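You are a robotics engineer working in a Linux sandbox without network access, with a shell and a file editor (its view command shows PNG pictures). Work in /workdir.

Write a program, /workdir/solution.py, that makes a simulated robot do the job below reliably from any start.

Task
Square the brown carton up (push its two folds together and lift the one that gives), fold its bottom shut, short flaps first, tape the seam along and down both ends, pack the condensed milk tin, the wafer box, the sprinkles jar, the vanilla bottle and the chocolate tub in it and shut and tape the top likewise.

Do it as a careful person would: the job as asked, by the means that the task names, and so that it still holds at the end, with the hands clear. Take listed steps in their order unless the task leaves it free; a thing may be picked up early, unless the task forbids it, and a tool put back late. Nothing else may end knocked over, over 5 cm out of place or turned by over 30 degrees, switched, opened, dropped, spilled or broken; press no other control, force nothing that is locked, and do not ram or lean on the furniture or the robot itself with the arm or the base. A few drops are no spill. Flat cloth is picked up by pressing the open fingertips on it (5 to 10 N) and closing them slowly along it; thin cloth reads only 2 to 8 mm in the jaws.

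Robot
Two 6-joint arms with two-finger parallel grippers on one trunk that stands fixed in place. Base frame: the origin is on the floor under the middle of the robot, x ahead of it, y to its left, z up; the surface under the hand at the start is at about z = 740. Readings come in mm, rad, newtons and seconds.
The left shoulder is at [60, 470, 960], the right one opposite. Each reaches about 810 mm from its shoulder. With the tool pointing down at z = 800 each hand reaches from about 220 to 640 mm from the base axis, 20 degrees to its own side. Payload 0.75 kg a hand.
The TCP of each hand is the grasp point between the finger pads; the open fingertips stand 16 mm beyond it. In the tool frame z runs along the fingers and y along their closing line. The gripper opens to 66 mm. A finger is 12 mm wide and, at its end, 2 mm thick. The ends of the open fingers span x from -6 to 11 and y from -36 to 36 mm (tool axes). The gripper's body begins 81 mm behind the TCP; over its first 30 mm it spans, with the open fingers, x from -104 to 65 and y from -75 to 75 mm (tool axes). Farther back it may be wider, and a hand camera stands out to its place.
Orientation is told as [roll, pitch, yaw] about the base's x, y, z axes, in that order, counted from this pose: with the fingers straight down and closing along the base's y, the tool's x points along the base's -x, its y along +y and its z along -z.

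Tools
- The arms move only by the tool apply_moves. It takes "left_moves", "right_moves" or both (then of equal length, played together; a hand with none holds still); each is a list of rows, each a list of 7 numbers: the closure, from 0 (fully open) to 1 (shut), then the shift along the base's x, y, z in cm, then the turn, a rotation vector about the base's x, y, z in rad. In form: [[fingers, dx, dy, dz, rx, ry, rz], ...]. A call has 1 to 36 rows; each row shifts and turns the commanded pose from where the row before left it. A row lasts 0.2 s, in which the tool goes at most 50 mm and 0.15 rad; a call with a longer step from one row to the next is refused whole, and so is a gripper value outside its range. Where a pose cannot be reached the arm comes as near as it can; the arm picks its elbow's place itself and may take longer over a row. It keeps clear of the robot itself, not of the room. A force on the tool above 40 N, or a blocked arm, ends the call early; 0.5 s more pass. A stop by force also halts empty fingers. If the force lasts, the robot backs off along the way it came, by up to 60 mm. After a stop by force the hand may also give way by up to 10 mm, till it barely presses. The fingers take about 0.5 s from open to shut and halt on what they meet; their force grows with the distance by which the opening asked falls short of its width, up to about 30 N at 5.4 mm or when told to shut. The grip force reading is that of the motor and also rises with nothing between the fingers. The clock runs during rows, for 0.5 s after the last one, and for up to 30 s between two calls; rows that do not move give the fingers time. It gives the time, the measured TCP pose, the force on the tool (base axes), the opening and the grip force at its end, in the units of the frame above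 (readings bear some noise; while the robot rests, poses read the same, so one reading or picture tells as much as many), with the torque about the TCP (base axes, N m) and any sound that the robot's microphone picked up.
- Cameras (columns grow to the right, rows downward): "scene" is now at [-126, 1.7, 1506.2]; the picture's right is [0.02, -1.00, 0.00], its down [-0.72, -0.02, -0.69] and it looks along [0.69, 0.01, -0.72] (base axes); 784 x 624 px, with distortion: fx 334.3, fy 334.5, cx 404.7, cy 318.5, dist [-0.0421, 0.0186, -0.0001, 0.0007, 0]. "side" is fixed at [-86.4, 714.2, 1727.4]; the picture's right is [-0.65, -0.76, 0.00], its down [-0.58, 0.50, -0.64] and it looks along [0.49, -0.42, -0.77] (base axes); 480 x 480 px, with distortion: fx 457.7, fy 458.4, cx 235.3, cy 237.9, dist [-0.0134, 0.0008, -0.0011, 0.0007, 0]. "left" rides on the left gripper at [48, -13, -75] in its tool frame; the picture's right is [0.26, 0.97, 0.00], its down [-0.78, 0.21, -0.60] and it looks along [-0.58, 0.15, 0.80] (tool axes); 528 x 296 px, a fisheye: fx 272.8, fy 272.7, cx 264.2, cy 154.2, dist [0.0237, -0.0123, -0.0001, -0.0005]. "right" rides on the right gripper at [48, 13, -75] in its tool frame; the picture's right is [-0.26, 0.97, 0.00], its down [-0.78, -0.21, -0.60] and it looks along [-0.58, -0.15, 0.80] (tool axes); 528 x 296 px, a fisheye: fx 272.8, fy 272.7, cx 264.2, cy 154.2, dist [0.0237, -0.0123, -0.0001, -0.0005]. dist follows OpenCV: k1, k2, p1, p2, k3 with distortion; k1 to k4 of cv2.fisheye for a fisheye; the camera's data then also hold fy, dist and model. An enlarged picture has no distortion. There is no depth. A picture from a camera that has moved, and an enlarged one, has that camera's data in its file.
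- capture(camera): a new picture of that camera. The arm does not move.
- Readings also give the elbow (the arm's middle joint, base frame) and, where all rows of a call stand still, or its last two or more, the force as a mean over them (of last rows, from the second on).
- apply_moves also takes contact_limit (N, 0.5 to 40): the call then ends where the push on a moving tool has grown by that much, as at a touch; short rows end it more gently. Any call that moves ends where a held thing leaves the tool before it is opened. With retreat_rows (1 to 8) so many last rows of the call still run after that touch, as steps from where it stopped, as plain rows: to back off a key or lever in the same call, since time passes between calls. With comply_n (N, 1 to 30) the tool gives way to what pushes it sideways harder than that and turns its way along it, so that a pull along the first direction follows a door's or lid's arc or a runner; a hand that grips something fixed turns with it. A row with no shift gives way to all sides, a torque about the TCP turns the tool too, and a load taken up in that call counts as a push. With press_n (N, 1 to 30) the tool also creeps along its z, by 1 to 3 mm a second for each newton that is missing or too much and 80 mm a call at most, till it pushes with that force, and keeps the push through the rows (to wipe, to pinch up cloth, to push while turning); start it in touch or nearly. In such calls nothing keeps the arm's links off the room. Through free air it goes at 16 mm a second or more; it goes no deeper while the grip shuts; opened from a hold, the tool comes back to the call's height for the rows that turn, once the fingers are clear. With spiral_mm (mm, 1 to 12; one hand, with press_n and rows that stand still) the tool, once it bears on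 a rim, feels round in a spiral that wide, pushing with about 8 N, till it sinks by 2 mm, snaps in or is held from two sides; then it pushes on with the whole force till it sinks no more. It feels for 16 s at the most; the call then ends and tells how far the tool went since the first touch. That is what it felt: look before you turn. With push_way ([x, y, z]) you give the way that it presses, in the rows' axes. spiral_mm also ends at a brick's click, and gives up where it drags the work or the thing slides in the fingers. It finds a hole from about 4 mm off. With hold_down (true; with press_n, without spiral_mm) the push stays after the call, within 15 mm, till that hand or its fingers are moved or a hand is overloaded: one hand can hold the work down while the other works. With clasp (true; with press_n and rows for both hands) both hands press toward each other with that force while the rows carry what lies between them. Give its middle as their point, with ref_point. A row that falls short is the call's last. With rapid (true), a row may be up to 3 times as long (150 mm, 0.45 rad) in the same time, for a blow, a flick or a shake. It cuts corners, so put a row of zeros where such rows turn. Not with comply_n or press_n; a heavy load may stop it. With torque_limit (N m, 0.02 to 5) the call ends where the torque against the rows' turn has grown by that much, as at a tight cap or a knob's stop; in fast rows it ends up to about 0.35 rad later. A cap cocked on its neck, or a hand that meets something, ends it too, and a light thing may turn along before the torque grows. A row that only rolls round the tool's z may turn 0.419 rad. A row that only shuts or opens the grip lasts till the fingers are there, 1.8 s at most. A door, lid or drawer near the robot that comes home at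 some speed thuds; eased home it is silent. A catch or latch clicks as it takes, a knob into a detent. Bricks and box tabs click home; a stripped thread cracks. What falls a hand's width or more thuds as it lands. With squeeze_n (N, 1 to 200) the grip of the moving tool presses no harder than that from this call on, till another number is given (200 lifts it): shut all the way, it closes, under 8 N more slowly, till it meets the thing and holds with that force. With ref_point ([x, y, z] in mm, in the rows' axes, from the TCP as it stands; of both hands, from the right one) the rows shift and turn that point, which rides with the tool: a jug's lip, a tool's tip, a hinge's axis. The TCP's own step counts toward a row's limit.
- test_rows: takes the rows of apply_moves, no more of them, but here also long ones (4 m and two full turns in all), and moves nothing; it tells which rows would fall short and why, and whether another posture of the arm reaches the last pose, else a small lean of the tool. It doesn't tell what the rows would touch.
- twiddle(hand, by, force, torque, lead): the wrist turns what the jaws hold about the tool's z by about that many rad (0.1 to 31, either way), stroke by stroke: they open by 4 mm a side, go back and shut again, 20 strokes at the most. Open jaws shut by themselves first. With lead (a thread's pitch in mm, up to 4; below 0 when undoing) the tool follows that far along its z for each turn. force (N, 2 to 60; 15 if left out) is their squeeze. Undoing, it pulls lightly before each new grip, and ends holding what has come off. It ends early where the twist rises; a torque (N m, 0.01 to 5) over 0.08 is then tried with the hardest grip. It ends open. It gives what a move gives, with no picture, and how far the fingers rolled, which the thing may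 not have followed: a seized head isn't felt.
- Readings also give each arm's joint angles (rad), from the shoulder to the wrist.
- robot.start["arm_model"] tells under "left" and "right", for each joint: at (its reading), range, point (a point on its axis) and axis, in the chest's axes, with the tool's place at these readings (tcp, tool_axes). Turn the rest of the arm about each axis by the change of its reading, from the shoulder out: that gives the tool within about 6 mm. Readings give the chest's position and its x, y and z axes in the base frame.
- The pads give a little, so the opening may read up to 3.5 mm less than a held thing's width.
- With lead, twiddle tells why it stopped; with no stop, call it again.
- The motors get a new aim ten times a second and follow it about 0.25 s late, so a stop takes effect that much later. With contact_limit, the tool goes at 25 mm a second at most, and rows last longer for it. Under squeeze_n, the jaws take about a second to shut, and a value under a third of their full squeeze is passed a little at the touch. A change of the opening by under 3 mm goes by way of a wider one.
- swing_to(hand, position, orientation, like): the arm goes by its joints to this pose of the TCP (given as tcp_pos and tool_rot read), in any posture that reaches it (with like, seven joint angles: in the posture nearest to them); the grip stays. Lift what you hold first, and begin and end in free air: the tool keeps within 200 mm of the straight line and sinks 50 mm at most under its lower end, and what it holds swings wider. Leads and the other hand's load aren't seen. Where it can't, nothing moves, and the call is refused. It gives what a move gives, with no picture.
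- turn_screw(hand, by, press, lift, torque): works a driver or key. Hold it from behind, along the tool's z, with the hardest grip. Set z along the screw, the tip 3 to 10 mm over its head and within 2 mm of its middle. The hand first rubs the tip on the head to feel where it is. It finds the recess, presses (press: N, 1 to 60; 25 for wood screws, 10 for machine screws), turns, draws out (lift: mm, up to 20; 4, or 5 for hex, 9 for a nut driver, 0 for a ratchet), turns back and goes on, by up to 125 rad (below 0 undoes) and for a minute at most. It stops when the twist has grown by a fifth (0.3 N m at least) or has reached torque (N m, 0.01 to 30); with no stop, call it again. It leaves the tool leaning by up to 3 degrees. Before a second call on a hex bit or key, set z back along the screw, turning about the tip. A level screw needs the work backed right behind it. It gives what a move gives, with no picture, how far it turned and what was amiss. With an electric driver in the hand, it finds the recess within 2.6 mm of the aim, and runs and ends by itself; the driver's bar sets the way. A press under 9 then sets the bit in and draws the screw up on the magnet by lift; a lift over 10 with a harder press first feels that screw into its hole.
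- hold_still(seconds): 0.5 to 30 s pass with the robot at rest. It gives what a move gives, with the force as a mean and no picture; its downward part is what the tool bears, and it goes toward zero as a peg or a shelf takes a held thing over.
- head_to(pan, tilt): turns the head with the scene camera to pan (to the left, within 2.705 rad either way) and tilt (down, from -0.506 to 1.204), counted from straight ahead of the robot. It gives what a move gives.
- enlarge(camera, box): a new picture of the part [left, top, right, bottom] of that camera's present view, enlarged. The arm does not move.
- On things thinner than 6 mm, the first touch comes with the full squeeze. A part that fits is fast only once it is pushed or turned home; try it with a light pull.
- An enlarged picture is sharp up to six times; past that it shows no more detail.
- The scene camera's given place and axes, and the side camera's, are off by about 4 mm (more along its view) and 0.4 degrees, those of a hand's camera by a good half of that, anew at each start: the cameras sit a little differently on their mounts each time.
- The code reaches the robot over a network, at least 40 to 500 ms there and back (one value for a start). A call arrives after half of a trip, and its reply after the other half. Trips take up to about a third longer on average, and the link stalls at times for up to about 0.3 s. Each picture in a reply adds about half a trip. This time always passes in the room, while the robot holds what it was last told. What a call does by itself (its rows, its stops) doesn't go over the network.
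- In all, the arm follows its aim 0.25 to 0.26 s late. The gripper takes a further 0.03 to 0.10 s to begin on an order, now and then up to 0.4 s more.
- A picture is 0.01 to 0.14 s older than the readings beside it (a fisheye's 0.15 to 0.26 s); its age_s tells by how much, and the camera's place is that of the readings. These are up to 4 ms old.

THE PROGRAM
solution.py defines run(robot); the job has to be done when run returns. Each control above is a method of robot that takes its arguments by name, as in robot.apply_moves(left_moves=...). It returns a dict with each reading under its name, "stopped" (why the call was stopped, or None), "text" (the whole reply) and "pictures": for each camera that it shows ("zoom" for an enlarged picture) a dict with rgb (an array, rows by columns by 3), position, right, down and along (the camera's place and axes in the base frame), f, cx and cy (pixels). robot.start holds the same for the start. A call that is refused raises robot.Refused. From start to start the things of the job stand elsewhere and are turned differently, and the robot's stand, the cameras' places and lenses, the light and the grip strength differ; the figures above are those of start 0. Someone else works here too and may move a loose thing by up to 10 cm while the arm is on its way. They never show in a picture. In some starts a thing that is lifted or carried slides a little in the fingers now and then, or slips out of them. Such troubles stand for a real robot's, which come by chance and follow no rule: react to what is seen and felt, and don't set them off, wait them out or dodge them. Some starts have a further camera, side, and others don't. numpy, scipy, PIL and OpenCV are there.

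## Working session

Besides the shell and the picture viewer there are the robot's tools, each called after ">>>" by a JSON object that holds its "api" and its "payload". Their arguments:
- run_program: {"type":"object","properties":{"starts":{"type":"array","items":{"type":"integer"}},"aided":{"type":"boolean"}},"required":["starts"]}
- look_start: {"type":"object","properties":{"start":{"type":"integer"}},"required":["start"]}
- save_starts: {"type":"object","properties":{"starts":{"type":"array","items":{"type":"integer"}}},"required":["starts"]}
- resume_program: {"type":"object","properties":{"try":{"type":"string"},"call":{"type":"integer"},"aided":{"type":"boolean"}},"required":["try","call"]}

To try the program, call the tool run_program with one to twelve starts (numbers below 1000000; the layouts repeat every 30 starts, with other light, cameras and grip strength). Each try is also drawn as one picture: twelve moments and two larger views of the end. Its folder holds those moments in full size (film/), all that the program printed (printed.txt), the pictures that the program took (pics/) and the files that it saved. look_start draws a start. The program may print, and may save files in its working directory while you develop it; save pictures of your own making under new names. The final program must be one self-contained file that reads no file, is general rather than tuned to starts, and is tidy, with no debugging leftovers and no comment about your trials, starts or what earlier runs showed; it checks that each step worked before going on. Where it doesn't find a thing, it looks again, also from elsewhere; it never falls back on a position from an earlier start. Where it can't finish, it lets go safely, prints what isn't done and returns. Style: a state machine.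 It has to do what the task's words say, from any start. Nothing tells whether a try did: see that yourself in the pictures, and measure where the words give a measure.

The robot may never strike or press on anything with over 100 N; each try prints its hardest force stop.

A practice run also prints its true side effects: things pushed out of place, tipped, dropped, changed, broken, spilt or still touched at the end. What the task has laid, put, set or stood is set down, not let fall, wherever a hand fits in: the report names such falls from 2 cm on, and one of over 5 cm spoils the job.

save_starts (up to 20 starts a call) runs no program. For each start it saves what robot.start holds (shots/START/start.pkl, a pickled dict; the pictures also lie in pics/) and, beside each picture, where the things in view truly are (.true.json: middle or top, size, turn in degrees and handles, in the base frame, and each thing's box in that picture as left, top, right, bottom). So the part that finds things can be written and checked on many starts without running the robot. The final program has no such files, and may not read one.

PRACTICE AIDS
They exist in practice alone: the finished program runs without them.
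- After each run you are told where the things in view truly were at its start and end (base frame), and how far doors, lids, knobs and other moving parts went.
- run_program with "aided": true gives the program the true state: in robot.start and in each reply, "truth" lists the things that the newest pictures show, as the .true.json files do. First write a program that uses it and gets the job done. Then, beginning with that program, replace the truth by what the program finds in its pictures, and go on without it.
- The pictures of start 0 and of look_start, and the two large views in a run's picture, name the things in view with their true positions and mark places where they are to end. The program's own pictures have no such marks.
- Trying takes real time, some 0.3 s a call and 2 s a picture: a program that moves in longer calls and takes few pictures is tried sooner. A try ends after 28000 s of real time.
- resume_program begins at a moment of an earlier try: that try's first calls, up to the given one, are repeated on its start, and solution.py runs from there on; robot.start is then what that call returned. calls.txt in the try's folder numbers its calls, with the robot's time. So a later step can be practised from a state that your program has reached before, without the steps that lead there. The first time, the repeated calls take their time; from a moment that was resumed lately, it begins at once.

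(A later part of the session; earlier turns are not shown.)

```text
truly, parts that move: brown carton left bottom flap turns from 90 (shut) to 0 (open) degrees: 0 at the start, 0 to 0 on the way, 0 at the end; brown carton front bottom flap turns from 90 (shut) to 0 (open) degrees: 0 at the start, 0 to 0 on the way, 0 at the end; brown carton back bottom flap turns from 90 (shut) to 0 (open) degrees: 0 at the start, 0 to 0 on the way, 0 at the end; brown carton left wall turns from 90 (shut) to 0 (open) degrees: 2 at the start, 2 to 2 on the way, 2 at the end; brown carton back wall turns from 90 (shut) to 0 (open) degrees: 178 at the start, 178 to 178 on the way, 178 at the end; brown carton left top flap turns from 90 (shut) to 0 (open) degrees: 0 at the start, 0 to 0 on the way, 0 at the end; brown carton front top flap turns from 90 (shut) to 0 (open) degrees: 0 at the start, 0 to 0 on the way, 0 at the end; brown carton back top flap turns from 90 (shut) to 0 (open) degrees: 0 at the start, 0 to 0 on the way, 0 at the end

start 23: the program ran to its end; ended at 88 s after 60 calls; force stops 0; side effects: none; picture: runs/064_start23/film.png
truly, at the start (base frame, mm): brown carton middle [468.0, -213.0, 742.0], turned -91.0 degrees; condensed milk tin middle [301.0, 0.0, 773.0], turned 147.0 degrees; brown carton inside top [419.0, -212.0, 818.0], turned -91.0 degrees; wafer box middle [489.0, -50.0, 780.0], turned 91.0 degrees; sprinkles jar middle [418.0, -38.0, 777.0], turned 132.0 degrees; vanilla bottle middle [398.0, 63.0, 781.0], turned -62.0 degrees; chocolate tub middle [552.0, 76.0, 767.0], turned 143.0 degrees; coil spring middle [373.0, 126.0, 762.0], turned -90.0 degrees; lock knob middle [427.0, 126.0, 761.0], turned -90.0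 degrees; crank paddle middle [410.0, 206.0, 800.0], turned 0.0 degrees; avocado wedge middle [282.0, 156.0, 756.0], turned -84.0 degrees; brown carton back bottom flap middle [373.0, -362.0, 751.0], turned to 0.0 degrees (shut 90.0, open 0.0); oak peg board middle [400.0, 178.0, 757.0], turned -90.0 degrees; brown carton right bottom flap middle [377.0, -387.0, 744.0], turned to -0.0 degrees (shut 90.0, open 0.0); brown carton back wall middle [467.0, -363.0, 751.0], turned to 178.0 degrees (shut 90.0, open 0.0); blue tasting dish middle [282.0, 185.0, 744.0], turned -90.0 degrees
truly, at the end (base frame, mm): brown carton middle [468.0, -213.0, 742.0], turned -91.0 degrees; condensed milk tin middle [301.0, 0.0, 773.0], turned 147.0 degrees; brown carton inside top [419.0, -212.0, 818.0], turned -91.0 degrees; wafer box middle [489.0, -50.0, 780.0], turned 91.0 degrees; sprinkles jar middle [418.0, -38.0, 777.0], turned 132.0 degrees; vanilla bottle middle [398.0, 63.0, 781.0], turned -62.0 degrees; chocolate tub middle [552.0, 76.0, 767.0], turned 143.0 degrees; yellow pudding basin middle [415.0, 360.0, 776.0], turned -90.0 degrees; green tape gun middle [408.0, -570.0, 769.0], turned -2.0 degrees; push pop lid middle [261.0, -686.0, 749.0], turned -90.0 degrees; brown carton right bottom flap middle [377.0, -387.0, 744.0], turned to -0.0 degrees (shut 90.0, open 0.0); brown carton back bottom flap middle [373.0, -362.0, 751.0], turned to 0.0 degrees (shut 90.0, open 0.0); push pop lid middle [348.0, -686.0, 749.0], turned -90.0 degrees; crank paddle middle [410.0, 206.0, 800.0], turned 0.0 degrees; avocado cube middle [282.0, 214.0, 756.0], turned -96.0 degrees; push pop lid middle [435.0, -686.0, 749.0], turned -90.0 degrees
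truly, parts that move: brown carton back bottom flap turns from 90 (shut) to 0 (open) degrees: 0 at the start, 0 to 0 on the way, 0 at the end; brown carton right bottom flap turns from 90 (shut) to 0 (open) degrees: -0 at the start, -0 to -0 on the way, -0 at the end; brown carton back wall turns from 90 (shut) to 0 (open) degrees: 178 at the start, 178 to 178 on the way, 178 at the end; brown carton right wall turns from 90 (shut) to 0 (open) degrees: 2 at the start, 2 to 2 on the way, 2 at the end; brown carton back top flap turns from 90 (shut) to 0 (open) degrees: 0 at the start, 0 to 0 on the way, 0 at the end; brown carton right top flap turns from 90 (shut) to 0 (open) degrees: -0 at the start, -0 to -0 on the way, -0 at the end; brown carton front bottom flap turns from 90 (shut) to 0 (open) degrees: 0 at the start, 0 to 0 on the way, 0 at the end; brown carton left wall turns from 90 (shut) to 0 (open) degrees: 2 at the start, 2 to 2 on the way, 2 at the end

start 29: the program ran to its end; ended at 87 s after 60 calls; force stops 0; side effects: none; picture: runs/064_start29/film.png
truly, at the start (base frame, mm): brown carton middle [363.0, -129.0, 742.0], turned -72.0 degrees; condensed milk tin middle [319.0, 149.0, 773.0], turned -17.0 degrees; brown carton inside top [316.0, -144.0, 818.0], turned -72.0 degrees; wafer box middle [651.0, 114.0, 780.0], turned 141.0 degrees; sprinkles jar middle [385.0, 46.0, 777.0], turned 156.0 degrees; vanilla bottle middle [535.0, -24.0, 781.0], turned 106.0 degrees; chocolate tub middle [463.0, 153.0, 767.0], turned 158.0 degrees; coil spring middle [373.0, 226.0, 762.0], turned -90.0 degrees; lock knob middle [427.0, 226.0, 761.0], turned -90.0 degrees; brown carton left top flap middle [441.0, -78.0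, 748.0], turned to 0.0 degrees (shut 90.0, open 0.0); brown carton left wall middle [356.0, -105.0, 748.0], turned to 2.0 degrees (shut 90.0, open 0.0); avocado wedge middle [282.0, 256.0, 756.0], turned -84.0 degrees; crank paddle middle [410.0, 306.0, 800.0], turned 0.0 degrees; brown carton front top flap middle [453.0, -101.0, 742.0], turned to 0.0 degrees (shut 90.0, open 0.0); brown carton left bottom flap middle [270.0, -133.0, 748.0], turned to 0.0 degrees (shut 90.0, open 0.0); oak peg board middle [400.0, 278.0, 757.0], turned -90.0 degrees
truly, at the end (base frame, mm): brown carton middle [363.0, -129.0, 742.0], turned -72.0 degrees; condensed milk tin middle [319.0, 149.0, 773.0], turned -17.0 degrees; brown carton inside top [316.0, -144.0, 818.0], turned -72.0 degrees; wafer box middle [651.0, 114.0, 780.0], turned 141.0 degrees; sprinkles jar middle [385.0, 46.0, 777.0], turned 156.0 degrees; vanilla bottle middle [535.0, -24.0, 781.0], turned 106.0 degrees; chocolate tub middle [463.0, 153.0, 767.0], turned 158.0 degrees; push pop lid middle [261.0, -586.0, 749.0], turned -90.0 degrees; crank paddle middle [410.0, 306.0, 800.0], turned 0.0 degrees; yellow pudding basin middle [415.0, 460.0, 776.0], turned -90.0 degrees; push pop lid middle [348.0, -586.0, 749.0], turned -90.0 degrees; avocado cube middle [282.0, 314.0, 756.0], turned -96.0 degrees; push pop tube middle [269.0, -672.0, 777.0], turned -90.0 degrees; push pop tube middle [351.0, -672.0, 777.0], turned -90.0 degrees; green tape gun middle [412.0, -440.0, 769.0], turned -1.0 degrees; blue tasting dish middle [282.0, 285.0, 744.0], turned -90.0 degrees
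truly, parts that move: brown carton left top flap turns from 90 (shut) to 0 (open) degrees: 0 at the start, 0 to 0 on the way, 0 at the end; brown carton left wall turns from 90 (shut) to 0 (open) degrees: 2 at the start, 2 to 2 on the way, 2 at the end; brown carton front top flap turns from 90 (shut) to 0 (open) degrees: 0 at the start, 0 to 0 on the way, 0 at the end; brown carton left bottom flap turns from 90 (shut) to 0 (open) degrees: 0 at the start, 0 to 0 on the way, 0 at the end; brown carton front bottom flap turns from 90 (shut) to 0 (open) degrees: 0 at the start, 0 to 0 on the way, 0 at the end; brown carton back bottom flap turns from 90 (shut) to 0 (open) degrees: 0 at the start, 0 to 0 on the way, 0 at the end; brown carton back top flap turns from 90 (shut) to 0 (open) degrees: 0 at the start, 0 to 0 on the way, 0 at the end; brown carton back wall turns from 90 (shut) to 0 (open) degrees: 178 at the start, 178 to 178 on the way, 178 at the end
```

```bash
cd /workdir && wc -l src/*.py dev/* && cat src/p0.py src/p1.py
```

```text
   125 src/p0.py
   301 src/p1.py
   118 src/p2.py
   143 src/p3.py
    38 src/p3z.py
   180 src/p4.py
   448 src/p5.py
     9 dev/L.py
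    36 dev/arm.py
   298 dev/c1.pkl
    20 dev/c1.py
   908 dev/c2.pkl
    52 dev/c2.py
    16 dev/col.py
   117 dev/dbg.py
    43 dev/dry.py
    50 dev/e1.py
    27 dev/e10.py
    13 dev/e11.py
    30 dev/e12.py
    29 dev/e13.py
    11 dev/e14.py
    16 dev/e15.py
    22 dev/e16.py
    28 dev/e17.py
    21 dev/e18.py
    18 dev/e19.py
    44 dev/e2.py
    19 dev/e20.py
    17 dev/e21.py
    20 dev/e22.py
    32 dev/e23.py
    31 dev/e24.py
    28 dev/e3.py
    17 dev/e4.py
    19 dev/e5.py
    11 dev/e6.py
    13 dev/e7.py
    28 dev/e8.py
    14 dev/e9.py
     7 dev/ed.py
    18 dev/f1.py
    30 dev/f2.py
    20 dev/f3.py
    17 dev/f4.py
     5 dev/f5.py
    17 dev/f6.py
    43 dev/g1.py
    13 dev/g2.py
    71 dev/kin.py
     4 dev/last
    13 dev/lib.py
    20 dev/m.py
    11 dev/mk
    10 dev/mont.py
   254 dev/mot.py
    20 dev/plot.py
    22 dev/rect.py
    85 dev/reg.py
    10 dev/steps.py
    17 dev/t1.py
    12 dev/t2.py
     5 dev/t3.py
    16 dev/teyes.py
    17 dev/top.py
     6 dev/tr.py
    69 dev/wrap.py
    18 dev/x1.py
  4260 total
"""Set up a flat carton, tape its bottom, pack five goods in it and tape its top.

Lengths are in mm and forces in N. Angles are in degrees, except those of the joints, which are in rad.
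"""
import copy
import itertools
from collections import namedtuple

import cv2
import numpy as np
from scipy import ndimage
from scipy.optimize import least_squares
from scipy.sparse.csgraph import dijkstra
from scipy.spatial.transform import Rotation

X, Y, Z = np.eye(3)
LEVEL = np.array([1.0, 1.0, 0.0])
TABLE = 740.0
SIDES = ('left', 'right')
OTHER = {'left': 'right', 'right': 'left'}
TOOL_DOWN = np.diag([-1.0, 1.0, -1.0])


class Trouble(Exception):
    """A step cannot be done as planned."""


# ---------------------------------------------------------------- geometry

def norm(v):
    return np.linalg.norm(v, axis=-1)


def unit(v):
    v = np.asarray(v, float)
    return v / norm(v)[..., None]


def turn(axis, angle):
    """The rotation about an axis by an angle, or one for each of many angles."""
    x, y, z = unit(axis)
    K = np.array([[0, -z, y], [z, 0, -x], [-y, x, 0]])
    angle = np.radians(angle)[..., None, None]
    return np.eye(3) + np.sin(angle) * K + (1 - np.cos(angle)) * (K @ K)


def heading(angle):
    return turn(Z, angle) @ X


def bearing(v):
    return np.degrees(np.arctan2(v[1], v[0]))


def wrap(angle, period=360):
    return (angle + period / 2) % period - period / 2


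def cos(angle):
    return np.cos(np.radians(angle))


def sin(angle):
    return np.sin(np.radians(angle))


def rotvec(R):
    return Rotation.from_matrix(R).as_rotvec()


def rotation(vector):
    return cv2.Rodrigues(np.asarray(vector, float))[0]


def lean(way, angle):
    """The direction that points down, leaning by an angle along a level way."""
    return unit(way * LEVEL) * sin(angle) - Z * cos(angle)


def tool_axes(z, x):
    z = unit(z)
    x = unit(x - z * (x @ z))
    return np.column_stack([x, np.cross(z, x), z])


def leaning(way, angle, roll=0):
    """Tool axes with the fingers leaning along a way; without roll the hand's camera trails."""
    return tool_axes(lean(way, angle), lean(way, angle - 90)) @ turn(Z, roll)


def blend(a, b, t):
    return a[0] + (b[0] - a[0]) * t, rotation(rotvec(b[1] @ a[1].T) * t) @ a[1]


def count(a, b, shift, angle):
    """Into how many steps the way from pose a to pose b must be cut."""
    return int(max(norm(b[0] - a[0]) / shift, np.degrees(norm(rotvec(b[1] @ a[1].T))) / angle)) + 1


class Solid:
    """A box, rounded about its third axis by a radius."""

    def __init__(self, centre, half, axes=None, radius=0.0):
        self.centre, self.half = np.array(centre, float), np.array(half, float)
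        self.axes, self.radius = np.eye(3) if axes is None else axes, radius

    def distance(self, P):
        d = np.abs((P - self.centre) @ self.axes) - self.half
        x, y, z = d[..., 0], d[..., 1], d[..., 2]
        flat = np.hypot(np.maximum(x, 0), np.maximum(y, 0)) + np.minimum(np.maximum(x, y), 0) - self.radius
        return np.hypot(np.maximum(flat, 0), np.maximum(z, 0)) + np.minimum(np.maximum(flat, z), 0)


class Balls:
    """A body made of balls."""

    def __init__(self, centres, radii):
        self.centres, self.radii = centres, radii

    def distance(self, P):
        square = (P * P).sum(-1)[..., None] - 2 * P @ self.centres.T + (self.centres ** 2).sum(-1)
        return (np.sqrt(np.maximum(square, 0)) - self.radii).min(-1)

    def clearance(self, solids):
        return np.min([(solid.distance(self.centres) - self.radii).min(-1) for solid in solids], axis=0)


# ---------------------------------------------------------------- the arms

SHOULDER = {'left': np.array([60.0, 470.0, 960.0]), 'right': np.array([60.0, -470.0, 960.0])}
MIRROR = {'left': np.array([-1, 1, 1, -1, 1, -1.0]), 'right': np.ones(6)}
UPPER, FORE, HAND, CRANK = np.hypot(300, 60), 300.0, 200.0, np.arctan2(60, 300)
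LOW = np.array([-3.054, -1.815, CRANK + 0.1, -3.054, -1.832, -3.054])
HIGH = np.array([3.054, 1.221, 3.106, 3.054, 2.199, 3.054])

# How far each joint trails its command: by give (rad per N m) and by friction (rad, and rad per N m).
GIVE = np.array([0.0, 3.0, 1.7, 10.0, 6.0, 14.0]) * 1e-3
DRAG = np.array([3.0, 7.5, 7.0, 4.0, 5.0, 4.5]) * 1e-3
DRAG_BY_LOAD = np.array([0.0, 1.75, 0.7, 0.0, 0.0, 0.0]) * 1e-3

# The hand as balls (x, y, z, radius) in tool axes; a finger's y counts from its pad.
TIP, TIP_EDGE = np.array([4.0, 0.0, 16.0]), np.array([0.0, 0.0, 16.0])
PALM = np.array([[x, y, -88, 21] for x in (-16, 15) for y in (-58, -29, 0, 29, 58)]
                + [[-90, 0, -116, 30], [-52, 0, -112, 20], [0, 0, -135, 38], [0, 0, -190, 35]], float)
FINGER = np.array([[-11, 15, -48, 14], [16, 15, -48, 14], [-5, 10, -24, 9], [13, 10, -24, 9],
                   [0, 5, -6, 6], [10, 5, -6, 6], [2, 2, 8, 4], [8, 2, 8, 4], [5, 1, 14, 2]], float)
LENS = {'left': np.array([55.0, -14, -84, 14]), 'right': np.array([55.0, 14, -84, 14])}
TRUNK = [Solid([-115, 0, 640], [300, 700, 200])] + [Solid(SHOULDER[s] - 40 * Z, [0, 0, 90], radius=85) for s in SIDES]


def forward(side, q):
    """The tool's position and axes, the wrist and the elbow, for one posture or many."""
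    q = np.moveaxis(np.degrees(q) * MIRROR[side], -1, 0)
    R = turn(Z, q[0]) @ turn(Y, q[1])
    elbow = SHOULDER[side] + R @ [60, 0, 300]
    R = R @ turn(Y, q[2])
    wrist = elbow + FORE * R[..., 2]
    R = R @ turn(Z, q[3]) @ turn(Y, q[4]) @ turn(Z, q[5])
    return wrist + HAND * R[..., 2], R, wrist, elbow


def margin(q):
    return np.minimum(q - LOW, HIGH - q).min(-1)


def postures(side, p, R):
    """The elbow-up joint angles that put the tool in a pose."""
    w = p - HAND * R[:, 2] - SHOULDER[side]
    if norm(w) > UPPER + FORE - 1:
        return []
    bend = np.arccos((w @ w - UPPER ** 2 - FORE ** 2) / (2 * UPPER * FORE))
    tilt = np.arctan2(np.hypot(w[0], w[1]), w[2]) - np.arctan2(FORE * np.sin(bend), UPPER + FORE * np.cos(bend))
    arm = [np.arctan2(w[1], w[0]), tilt - CRANK, bend + CRANK]
    M = (turn(Z, bearing(w)) @ turn(Y, np.degrees(tilt + bend))).T @ R
    found = [np.array(arm + [np.arctan2(s * M[1, 2], s * M[0, 2]), s * np.arccos(np.clip(M[2, 2], -1, 1)),
                             np.arctan2(s * M[2, 1], -s * M[2, 0])]) * MIRROR[side] for s in (1, -1)]
    return [q for q in found if margin(q) > 0]


def posture(side, p, R, near):
    return min(postures(side, p, R), key=lambda q: np.abs(q - near).sum(), default=None)


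def torques(side, q, loads=()):
    """Joint torques (N m) from the arm's weight and from loads (point in tool axes, force)."""
    m = MIRROR[side]
    p, R, wrist, elbow = forward(side, q)
    shoulder, pitch, fore = SHOULDER[side], turn(Z, np.degrees(q[0] * m[0])) @ Y, unit(wrist - elbow)
    axes = np.array([Z, pitch, pitch, fore, turn(fore, np.degrees(q[3] * m[3])) @ pitch, R[:, 2]]) * m[:, None]
    points = np.array([shoulder, shoulder, elbow, wrist, wrist, wrist])
    forces = [(wrist + R @ [-10, 0, 90], -8.8 * Z, 6), ((wrist + elbow) / 2, -8.8 * Z, 3), (0.3 * shoulder + 0.7 * elbow, -7.8 * Z, 2)]
    tau = np.zeros(6)
    for point, force, n in forces + [(p + R @ point, force, 6) for point, force in loads]:
        tau[:n] += (np.cross(point - points[:n], force) * axes[:n]).sum(1) / 1000
    return tau


def hand_balls(side, opening):
    fingers = FINGER + [0, opening / 2, 0, 0]
    return np.vstack([PALM, LENS[side], fingers, fingers * [1, -1, 1, 1]])


def body(side, q, opening=66.0, held=()):
    """The hand, what it holds and the forearm as balls, for one posture or many."""
    p, R, wrist, elbow = forward(side, q)
    local = np.vstack([hand_balls(side, opening), *held])
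    hand = p[..., None, :] + local[:, :3] @ np.swapaxes(R, -1, -2)
    fore = wrist[..., None, :] + np.linspace(0.15, 1, 7)[:, None] * (elbow - wrist)[..., None, :]
    return Balls(np.concatenate([hand, fore], -2), np.r_[local[:, 3], [35] * 7])


def trace(side, poses, q):
    """The postures along a stroke that begins in posture q; None if the arm cannot follow it."""
    path = [q]
    for a, b in zip(poses, poses[1:]):
        n = count(a, b, 40, 14)
        for k in range(1, n + 1):
            q = posture(side, *blend(a, b, k / n), path[-1])
            if q is None or np.abs(q - path[-1]).max() > 1.0:
                return None
            path.append(q)


def ease(side, poses, solids=(), opening=66.0, held=()):
    """The room in mm (a radian of joint travel counts as 100) that the best postures leave along a stroke, and those postures."""
    best = -np.inf, None
    for q in postures(side, *poses[0][:2]):
        path = trace(side, poses, q)
        if path is not None:
            room = min(100 * margin(path).min(), 100 * (np.abs(path[:, 4]).min() - 0.12),
                       body(side, path, opening, held).clearance(TRUNK + list(solids)).min())
            if room > best[0]:
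                best = room, path
            if room > 10:
                break
    return best


def glide(a, b, n):
    """n postures from a to b. The forearm and the hand roll only while the wrist is bent."""
    path = np.linspace(a, b, n)
    pace = np.clip((np.abs(path[1:, 4] + path[:-1, 4]) / 2 - 0.15) / 0.35, 0.01, 1)
    path[1:, 3::2] = a[3::2] + np.outer(np.cumsum(pace) / pace.sum(), (b - a)[3::2])
    return path


def placed(point, R, spot=TIP):
    """The tool pose that brings a spot of the hand to a point."""
    return point - R @ spot, R


class Arm:
    """One arm: its calibration, what it bears, its goal and the command that leads there."""

    def __init__(self, side):
        self.side = side
        self.offset = np.zeros(6)
        self.way = np.zeros(6)
        self.loads, self.held = [], []
        self.grip = 0.0
        self.q = self.command = None

    def steer(self, q):
        """The pose to command so that the soft joints come to stand at the true angles q."""
        self.way = np.clip(self.way + (q - self.q) / 0.004, -1, 1)
        tau = torques(self.side, q, self.loads)
        lag = GIVE * tau - self.way * (DRAG + DRAG_BY_LOAD * np.abs(tau))
        self.q = q
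        return forward(self.side, q - self.offset - lag)[:2]

    def row(self, p, R, grip):
        """The row that takes the command to this pose."""
        shift, spin = np.round((p - self.command[0]) / 10, 2), np.round(rotvec(R @ self.command[1].T), 3)
        self.command, self.grip = (self.command[0] + 10 * shift, rotation(spin) @ self.command[1]), grip
        return [float(grip), *shift.tolist(), *spin.tolist()]

    def press(self, force):
        """From the next move on, bear down with the fingertips."""
        self.loads = [(TIP, force * Z)] if force else []


class Arms:
    """Both arms, moved through true tool poses."""

    def __init__(self, robot):
        self.robot = robot
        self.last = robot.start
        self.heard = ''
        self.arm = {side: Arm(side) for side in SIDES}
        for side in SIDES:
            self.adopt(side)

    def __getitem__(self, side):
        return self.arm[side]

    def joints(self, side):
        return np.delete(self.last[side + '_joint angles'], 2) + self[side].offset

    def pose(self, side):
        return forward(side, self.joints(side))[:2]

    def goal(self, side):
        return forward(side, self[side].q)[:2]

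    def opening(self, side):
        return self.last[side + '_opening']

    def body(self, side):
        return body(side, self.joints(side), self.opening(side), self[side].held)

    def adopt(self, side):
        """Take the measured pose for the commanded one."""
        R = Rotation.from_euler('xyz', self.last[side + '_tool_rot']).as_matrix() @ TOOL_DOWN
        self[side].command, self[side].q = (np.array(self.last[side + '_tcp_pos'], float), R), self.joints(side)

    def swing(self, side, q):
        """Go to a posture by an absolute command, which the relative rows then count from."""
        arm = self[side]
        p, R = arm.steer(q)
        rpy = Rotation.from_matrix(R @ TOOL_DOWN).as_euler('xyz')
        try:
            self.last = self.robot.swing_to(hand=side, position=p.tolist(), orientation=rpy.tolist(),
                                            like=np.insert(q - arm.offset, 2, 0).tolist())
        except self.robot.Refused as refusal:
            raise Trouble(f'the {side} arm cannot take up its posture') from refusal
        arm.command = p, R

    def play(self, frames, rest=0, **options):
        """Run through frames, each a dict of (posture, closure) by side."""
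        sides = list(frames[0])
        steps = [{s: (*self[s].command, self[s].grip) for s in sides}]
        for frame in frames:
            old, new = steps[-1], {s: (*self[s].steer(q), grip) for s, (q, grip) in frame.items()}
            n = max(count(old[s], new[s], 49, 8.4) for s in sides)
            steps += [{s: (*blend(old[s], new[s], (k + 1) / n), new[s][2]) for s in sides} for k in range(n)]
        steps += [steps[-1]] * rest
        for first in range(1, len(steps), 36):
            rows = {s + '_moves': [self[s].row(*step[s]) for step in steps[first:first + 36]] for s in sides}
            self.last = self.robot.apply_moves(**rows, **options)
            lines = self.last['text'].split('\n')
            self.heard += ' '.join(line for line in lines if 'heard' in line)
            why = self.last['stopped'] or next((line for line in lines if 'out of reach' in line), None)
            if why:
                for s in SIDES if 'the measured one' in why else sides:
                    self.adopt(s)
                raise Trouble(why)

    def move(self, left=None, right=None, speed=150.0, spin=35.0, rest=0, **options):
        """Go straight through way points (position, axes[, closure]) of one hand or, in step, of both. None keeps a part as it is."""
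        paths = {s: w if isinstance(w, list) else [w] for s, w in zip(SIDES, (left, right)) if w is not None}
        frames = [{s: (self[s].q, self[s].grip) for s in paths}]
        for i in range(max(map(len, paths.values()))):
            legs = {}
            for s, path in paths.items():
                a, w = forward(s, frames[-1][s][0]), path[min(i, len(path) - 1)]
                b = a[0] if w[0] is None else np.asarray(w[0], float), a[1] if w[1] is None else w[1]
                legs[s] = a, b, w[2] if len(w) > 2 else frames[-1][s][1]
            n = max(count(a, b, 0.2 * speed, 0.2 * spin) for a, b, _ in legs.values())
            for k in range(1, n + 1):
                frames.append({s: (posture(s, *blend(a, b, k / n), frames[-1][s][0]), grip) for s, (a, b, grip) in legs.items()})
                for s in paths:
                    if frames[-1][s][0] is None or np.abs(frames[-1][s][0] - frames[-2][s][0]).max() > 2:
                        raise Trouble(f'the {s} hand cannot reach {np.round(legs[s][1][0])}')
        self.play(frames[1:], rest, **options)

    def shift(self, left=None, right=None, **options):
        self.move(**{s: (self.goal(s)[0] + by, None) for s, by in zip(SIDES, (left, right)) if by is not None}, **options)

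    def route(self, side, start, goal, solids, safe=22.0):
        """Postures between which the arm can go straight in joint space without touching anything."""
        held = self[side].held
        nodes = [start, goal]
        for q in (start, goal):
            p, R = forward(side, q)[:2]
            inward = unit((SHOULDER[side] - p) * LEVEL)
            for step in (50 * Z, 130 * Z + 30 * inward, -60 * R[:, 2], 100 * Z - 100 * R[:, 2], 150 * Z + 150 * inward):
                nodes.append(posture(side, p + step, R, q))
        spread = np.random.default_rng(0).uniform(-1, 1, (80, 6)) * [0.6, 0.5, 0.5, 0.4, 0.5, 0.5] - [0, 0.4, 0, 0, 0, 0]
        nodes += [q for q in np.linspace(start, goal, 80) + spread if margin(q) > 0.06 and abs(q[4]) > 0.4]
        nodes = np.array([q for q in nodes if q is not None])
        centres = body(side, nodes, 66, held).centres[:, ::4]
        length = norm(centres[:, None] - centres).max(-1) + 40 * norm(nodes[:, None] - nodes) + 30
        opening = max(self.opening(side), 66 * (1 - self[side].grip))

        def room(path):
            balls = body(side, path, opening, held)
            return np.array([balls.clearance([solid]) for solid in solids]), balls.centres[:, ::4]

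        def clear(path):
            have, where = room(path)
            allowed = [at_ends[:, k, None] - 2 + 0.1 * np.maximum(norm(where - centres[k]).max(-1) - 30, 0) for k in (0, 1)]
            return (have >= np.minimum(np.minimum(*allowed), safe)).all(0)

        at_ends = room(nodes[:2])[0]
        length[:, ~clear(nodes)] = np.inf
        checked = set()
        for _ in range(400):
            before = dijkstra(length, indices=0, return_predecessors=True)[1]
            if before[1] < 0:
                break
            way = [1]
            while way[0]:
                way.insert(0, before[way[0]])
            for i, j in zip(way, way[1:]):
                if (i, j) not in checked and not clear(glide(nodes[i], nodes[j], int(length[i, j] / 15))).all():
                    length[i, j] = length[j, i] = np.inf
                    break
                checked.add((i, j))
            else:
                return nodes[way]
        raise Trouble(f'the {side} arm finds no free way')

    def travel(self, side, goal, solids, grip=None, speed=260.0):
        """Take one arm to a posture through free air."""
        arm = self[side]
        way = self.route(side, arm.q, goal, TRUNK + list(solids) + [self.body(OTHER[side])])
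        track = []
        for a, b in zip(way, way[1:]):
            n = max(count(forward(side, a), forward(side, b), 0.17 * speed, 7.4), int(np.abs(b - a).max() / 0.2) + 1)
            track += list(glide(a, b, n + 1)[1:])
        grip = arm.grip if grip is None else grip
        grips = [max(grip, arm.grip)] * (len(track) - 1) + [grip]
        self.play([{side: frame} for frame in zip(track, grips)])
        if np.abs(self.joints(side) - goal).max() > 0.5:
            self.swing(side, goal)
```

```bash
cd /workdir && cat src/p2.py src/p3.py src/p3z.py
```

```text
# ---------------------------------------------------------------- the things

LONG, SHORT, WALL, FLAP, BOARD = 200.0, 150.0, 111.0, 75.0, 3.5
NEAR, FAR, BACK, FRONT = range(4)


class Carton:
    """The carton. Its axes are a along the long walls, b across them and c toward the end that is being shut.

    The corner is the angle between its walls. A flap's angle counts inward from the plane of its wall."""

    def __init__(self, centre, axes, corner=90.0, flaps=(0, 0, 0, 0), far_flaps=0.0):
        self.centre, self.axes, self.corner = np.array(centre, float), axes, corner
        self.flaps, self.far_flaps = np.array(flaps, float), far_flaps
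        self.a, self.b, self.c = axes.T
        self.yaw = bearing(self.a)

    @classmethod
    def lying(cls, x, y, yaw, corner=2.0):
        a = heading(yaw)
        return cls([x, y, TABLE + BOARD + SHORT / 2 * sin(corner)], np.column_stack([a, Z, np.cross(a, Z)]), corner)

    @classmethod
    def standing(cls, x, y, yaw, upright, corner=90.0, flaps=(0, 0, 0, 0)):
        """Upright on its shut bottom, or bottom up on its open top flaps."""
        foot = BOARD / 2 if upright else FLAP + 1
        return cls([x, y, TABLE + foot + WALL / 2], turn(Z, yaw), corner, flaps, 90.0 * upright)

    def sheared(self, corner):
        """The carton with another angle between its walls, its back wall staying in place."""
        shift = SHORT / 2 * (self.a * (cos(self.corner) - cos(corner)) + self.b * (sin(self.corner) - sin(corner)))
        return Carton(self.centre + shift, self.axes, corner, self.flaps, self.far_flaps)

    def at(self, a, b, c):
        """A point, counted from the middle of the rim."""
        return self.centre + self.axes @ [a, b, c + WALL / 2]

    def wall(self, k):
        """The middle of a wall's board, its outward normal, its direction and its half length."""
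        across = self.a * cos(self.corner) + self.b * sin(self.corner)
        sign = 1 if k in (FAR, BACK) else -1
        if k in (NEAR, FAR):
            out = sign * np.cross(across, self.c)
            return self.centre + sign * LONG / 2 * self.a + BOARD / 2 * out, out, across, SHORT / 2
        return self.centre + sign * (SHORT / 2 * across + BOARD / 2 * self.b), sign * self.b, self.a, LONG / 2

    def flap(self, k, angle, radius, off=0.0, along=0.0, end=1):
        """The point of a flap at a radius from its crease, so far outside the middle of its board."""
        middle, out, way, _ = self.wall(k)
        up = end * self.c
        crease = middle + (WALL / 2 - BOARD * (k in (NEAR, FAR))) * up + along * way
        return crease + radius * (cos(angle) * up - sin(angle) * out) + off * (cos(angle) * out + sin(angle) * up)

    def solids(self):
        """The four walls, the four flaps at the end in hand and the four at the other end; the third axis of each is its normal."""
        walls, flaps = [], {1: [], -1: []}
        for k in range(4):
            middle, out, way, half = self.wall(k)
            height = WALL / 2 - BOARD * (k in (NEAR, FAR))
            walls.append(Solid(middle, [half, height, BOARD / 2], np.column_stack([way, self.c, out])))
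            for end, angle in ((1, self.flaps[k]), (-1, self.far_flaps)):
                centre = self.flap(k, angle, FLAP / 2, end=end)
                axes = [way] + [self.flap(k, angle, FLAP / 2 + r, 1 - r, end=end) - centre for r in (1, 0)]
                flaps[end].append(Solid(centre, [half - 3, FLAP / 2, BOARD / 2], np.column_stack(axes)))
        return walls + flaps[1] + flaps[-1]


class Gun:
    """The tape gun, told by its roller and its axes: x from the handle to the roller, y toward the roll, z along the roller."""

    ROLL, ROLL_RADIUS, HALF_WIDTH = np.array([-104.5, 60.0, 0.0]), 53.0, 29.0
    HANDLE = np.array([-190.0, 34.0, 0.0])
    WEIGHT_AT = np.array([-125.0, 45.0, 0.0])
    BALLS = np.array([[0, 5, 0, 32], [-50, 20, 0, 36], [-104.5, 60, 0, 58], [-235, 34, 0, 20], [-280, 34, 0, 20]], float)

    def __init__(self, x, y, yaw):
        self.roller, self.yaw, self.axes = np.array([x, y, TABLE + self.HALF_WIDTH]), yaw, turn(Z, yaw)

    def at(self, point):
        return self.roller + np.asarray(point) @ self.axes.T

    def solids(self):
        return [Solid(self.at(self.ROLL), [0, 0, self.HALF_WIDTH], radius=self.ROLL_RADIUS),
                Solid(self.at([-30, 10, 0]), [42, 22, self.HALF_WIDTH], self.axes),
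                Solid(self.at([-215, 34, 0]), [80, 11, 17], self.axes)]

    @staticmethod
    def hold(angle):
        """Tool axes on the handle, in the gun's axes, with the hand leaning over the tail."""
        return turn(Y, -angle) @ TOOL_DOWN @ turn(Z, 180)


# Half sizes of the flat sides, radius, height, width where it is gripped, and its place (a, b) in the carton.
Kind = namedtuple('Kind', 'half radius height width slot')
GOODS = {
    'condensed milk tin': Kind((0, 0), 27.0, 66.0, 54.0, (0, -38)),
    'wafer box': Kind((35, 18), 0.0, 80.0, 36.0, (-2, 32)),
    'sprinkles jar': Kind((0, 0), 22.0, 75.0, 44.0, (62, 12)),
    'vanilla bottle': Kind((0, 0), 17.0, 82.0, 20.0, (66, -44)),
    'chocolate tub': Kind((0, 0), 23.5, 54.0, 47.0, (-66, -3)),
}


class Good:
    """One of the things to pack, told by its centre and its axes."""

    def __init__(self, name, centre, axes):
        self.name, self.kind, self.centre, self.axes = name, GOODS[name], np.array(centre, float), axes
        self.yaw = bearing(axes[:, 0])

    @classmethod
    def standing(cls, name, x, y, yaw=0.0, floor=TABLE):
        return cls(name, [x, y, floor + GOODS[name].height / 2], turn(Z, yaw))

    def solid(self):
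        return Solid(self.centre, [*self.kind.half, self.kind.height / 2], self.axes, self.kind.radius)


# ---------------------------------------------------------------- pictures

PLAN = np.stack(np.broadcast_arrays(np.arange(170.0, 780.0), np.arange(-720.0, 560.0)[:, None], TABLE), -1)


def blur(image, sigma):
    return cv2.GaussianBlur(image, (0, 0), max(sigma, 0.3))


class View:
    """A picture and the camera that took it."""

    def __init__(self, picture):
        self.rgb = np.asarray(picture['rgb'], np.uint8)
        self.size = np.array(self.rgb.shape[1::-1])
        self.place = np.array(picture['position'], float)
        u, _, vt = np.linalg.svd(np.column_stack([picture['right'], picture['down'], picture['along']]))
        self.axes = u @ vt
        self.focal, self.middle = np.array([picture['f'], picture.get('fy', picture['f'])]), np.array([picture['cx'], picture['cy']])
        self.angles = self.radii = None
        if picture.get('model') == 'fisheye':
            self.angles = np.linspace(0, 1.4, 300)
            self.radii = self.angles * np.polyval([*picture['dist'][::-1], 1], self.angles ** 2)

    def moved(self, step):
        """The view after a small shift and turn of its camera, in the camera's own axes."""
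        view = copy.copy(self)
        view.place, view.axes = self.place + self.axes @ step[:3], self.axes @ rotation(step[3:])
        return view

    def carried(self, old, new):
        """The view after the hand with the camera has gone from one pose to another."""
        view, R = copy.copy(self), new[1] @ old[1].T
        view.place, view.axes = new[0] + R @ (self.place - old[0]), R @ self.axes
        return view

    def project(self, P):
        local = (P - self.place) @ self.axes
        xy = local[..., :2] / np.maximum(local[..., 2:], 1e-3)
        if self.angles is not None:
            r = norm(xy)[..., None] + 1e-9
            xy = xy * np.interp(np.arctan(r), self.angles, self.radii) / r
        return xy * self.focal + self.middle

    def on_level(self, pixels, z):
        """Where the rays through pixels meet a height."""
        xy = (pixels - self.middle) / self.focal
        if self.angles is not None:
            r = norm(xy)[..., None] + 1e-9
            xy = xy * np.tan(np.interp(r, self.radii, self.angles)) / r
        rays = xy @ self.axes[:, :2].T + self.axes[:, 2]
        return self.place + rays * ((z - self.place[2]) / rays[..., 2])[..., None]

    def sample(self, image, P):
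        """What an image of this view shows at points, and whether they are in it."""
        pixels = self.project(P)
        inside = ((pixels > 0) & (pixels < self.size - 1)).all(-1)
        flat = np.where(inside[..., None], pixels, 0).reshape(-1, 2).astype(np.float32)
        values = cv2.remap(image, np.resize(flat, (len(flat) // 256 + 1, 256, 2)), None, cv2.INTER_LINEAR)
        return values.reshape(-1, *image.shape[2:])[:len(flat)].reshape(*inside.shape, *image.shape[2:]), inside

    def scale(self, point):
        """Pixels per mm at a point."""
        return self.focal[0] / norm(point - self.place)


def grain(rgb):
    """The fine pattern of a picture, whatever its light."""
    light = np.log(rgb[..., 1:].mean(-1, dtype=np.float32) + 8)
    detail = blur(light, 1.3) - blur(light, 6)
    return detail / np.sqrt(blur(detail * detail, 8) + 0.008 ** 2)


class TableMap:
    """The table from above as the scene camera sees it. The hands' cameras are located by its grain."""

    def __init__(self, views, surface):
        self.surface = surface
        total, weight = np.zeros((2, *surface.shape[:2]), np.float32)
        for view in views:
            rgb, seen = view.sample(blur(view.rgb, 0.6), surface)
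            inner = cv2.erode(seen.astype(np.uint8), np.ones((25, 25), np.uint8))
            total += grain(rgb) * inner
            weight += inner
        self.grain, self.seen = total / np.maximum(weight, 1), weight > 0

    def matches(self, view, reach, half):
        """Pairs of points: where the view puts a patch of the table, and where the map has it."""
        rgb, seen = view.sample(blur(view.rgb, 0.4), self.surface)
        rays = self.surface - view.place
        seen &= self.seen & (rgb[..., 0] > rgb[..., 2] + 18.0) & (norm(rays[..., :2]) < -2 * rays[..., 2])
        usable = cv2.blur(seen.astype(np.float32), (2 * half + 9,) * 2) > 0.995
        pattern, wide, pairs = grain(rgb), half + reach, []
        for i, j in np.argwhere(usable[wide:-wide - 1:18, wide:-wide - 1:18]) * 18 + wide:
            fit = cv2.matchTemplate(self.grain[i - wide:i + wide + 1, j - wide:j + wide + 1],
                                    pattern[i - half:i + half + 1, j - half:j + half + 1], cv2.TM_CCOEFF_NORMED)
            a, b = np.unravel_index(fit.argmax(), fit.shape)
            if fit[a, b] > 0.5 and 0 < min(a, b) and max(a, b) < 2 * reach:
                s = fit[a - 1:a + 2, b - 1:b + 2]
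                twist = (s[2, 2] + s[0, 0] - s[2, 0] - s[0, 2]) / 4
                bend = np.array([[s[1, 0] + s[1, 2] - 2 * s[1, 1], twist], [twist, s[0, 1] + s[2, 1] - 2 * s[1, 1]]])
                if np.linalg.eigvalsh(bend)[1] < -0.006:
                    rest = np.linalg.solve(bend, [s[1, 0] - s[1, 2], s[0, 1] - s[2, 1]]) / 2
                    pairs.append([self.surface[i, j], self.surface[i + a - reach, j + b - reach] + [*np.clip(rest, -1, 1), 0]])
        return np.array(pairs)

    def landmarks(self, view):
        """Pixels of a view and the points of the table that they show; None if too few agree."""
        for reach, half, tolerance in ((55, 22, 3.0), (8, 18, 1.2)):
            pairs = self.matches(view, reach, half)
            if len(pairs) >= 12:
                pairs = pairs[cv2.findHomography(pairs[:, 0, :2], pairs[:, 1, :2], cv2.RANSAC, tolerance)[1].ravel() > 0]
            if len(pairs) < 12:
                return None
            pixels, points = view.project(pairs[:, 0]), pairs[:, 1]
            spread = np.repeat([20, 0.1], 3)
            fit = least_squares(lambda x: np.r_[(view.moved(x * spread).on_level(pixels, points[:, 2]) - points).ravel(), x],
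                                np.zeros(6), loss='soft_l1', f_scale=0.5)
            view = view.moved(fit.x * spread)
        return pixels, points


def calibrate(scene, shots):
    """From shots (side, joint readings, view, pixels, table points): the errors of each camera's mount and of each arm's joints."""
    spread = np.r_[[4] * 3, [0.007] * 3, ([2.5] * 3 + [0.004] * 3 + [0.04] * 6) * 2]

    def parts(x):
        scene_mount, left_mount, left, right_mount, right = np.split(x * spread, 5)
        return {'scene': scene_mount, 'left': left_mount, 'right': right_mount}, {'left': left, 'right': right}

    def misses(x):
        mounts, offsets = parts(x)
        found, true_scene = [x], scene.moved(mounts['scene'])
        for side, q, view, pixels, points in shots:
            view = view.moved(mounts[side]).carried(forward(side, q), forward(side, q + offsets[side]))
            miss = view.on_level(pixels, points[:, 2]) - true_scene.on_level(scene.project(points), points[:, 2])
            found.append(miss[::len(miss) // 30 + 1, :2].ravel())
        return np.concatenate(found)

    fit = least_squares(misses, least_squares(misses, np.zeros(30), max_nfev=4).x, loss='soft_l1', max_nfev=20)
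    return *parts(fit.x), np.median(np.abs(fit.fun))


# ---------------------------------------------------------------- the eyes

# Postures in which a hand's camera sees the table from many sides, the hand staying high above it.
OUTLOOKS = np.radians([[2, 20, 88, 52, 74, 117], [37, 33, 79, 46, 47, 95], [65, 29, 67, -9, 85, 97], [43, 26, 76, -15, 69, 36],
                       [67, -13, 125, -42, 60, -112], [77, 14, 94, -44, 74, -117], [42, 39, 53, -22, 62, -128], [20, 27, 72, -1, 82, -124]])
STRIPS = ((120, 560), (-180, 320), (-500, 80), (-740, -260))


def corners(low, high):
    return np.array(list(itertools.product(*zip(low, high))), float)


class Eyes:
    """Takes pictures and finds the things in them."""

    def __init__(self, robot, arms):
        self.robot, self.arms = robot, arms
        self.mounts = {camera: np.zeros(6) for camera in ('scene', *SIDES)}
        self.scene = self.room = None

    def aim(self):
        self.robot.head_to(pan=0.0, tilt=0.9)
        self.scene = View(self.robot.capture(camera='scene')['pictures']['scene'])

    def zoom(self, points):
        """An enlarged view of the scene camera that holds some points."""
        pixels = self.scene.project(points)
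        box = np.clip([pixels.min(0) - 4, pixels.max(0) + 4], 0, self.scene.size).astype(int).ravel().tolist()
        return View(self.robot.enlarge(camera='scene', box=box)['pictures']['zoom']).moved(self.mounts['scene'])

    def wrist(self, side):
        self.arms.last = self.robot.hold_still(seconds=0.5)
        return self.corrected(side, self.arms.joints(side) - self.arms[side].offset, View(self.robot.capture(camera=side)['pictures'][side]))

    def corrected(self, side, reading, view):
        return view.moved(self.mounts[side]).carried(forward(side, reading), forward(side, reading + self.arms[side].offset))
```

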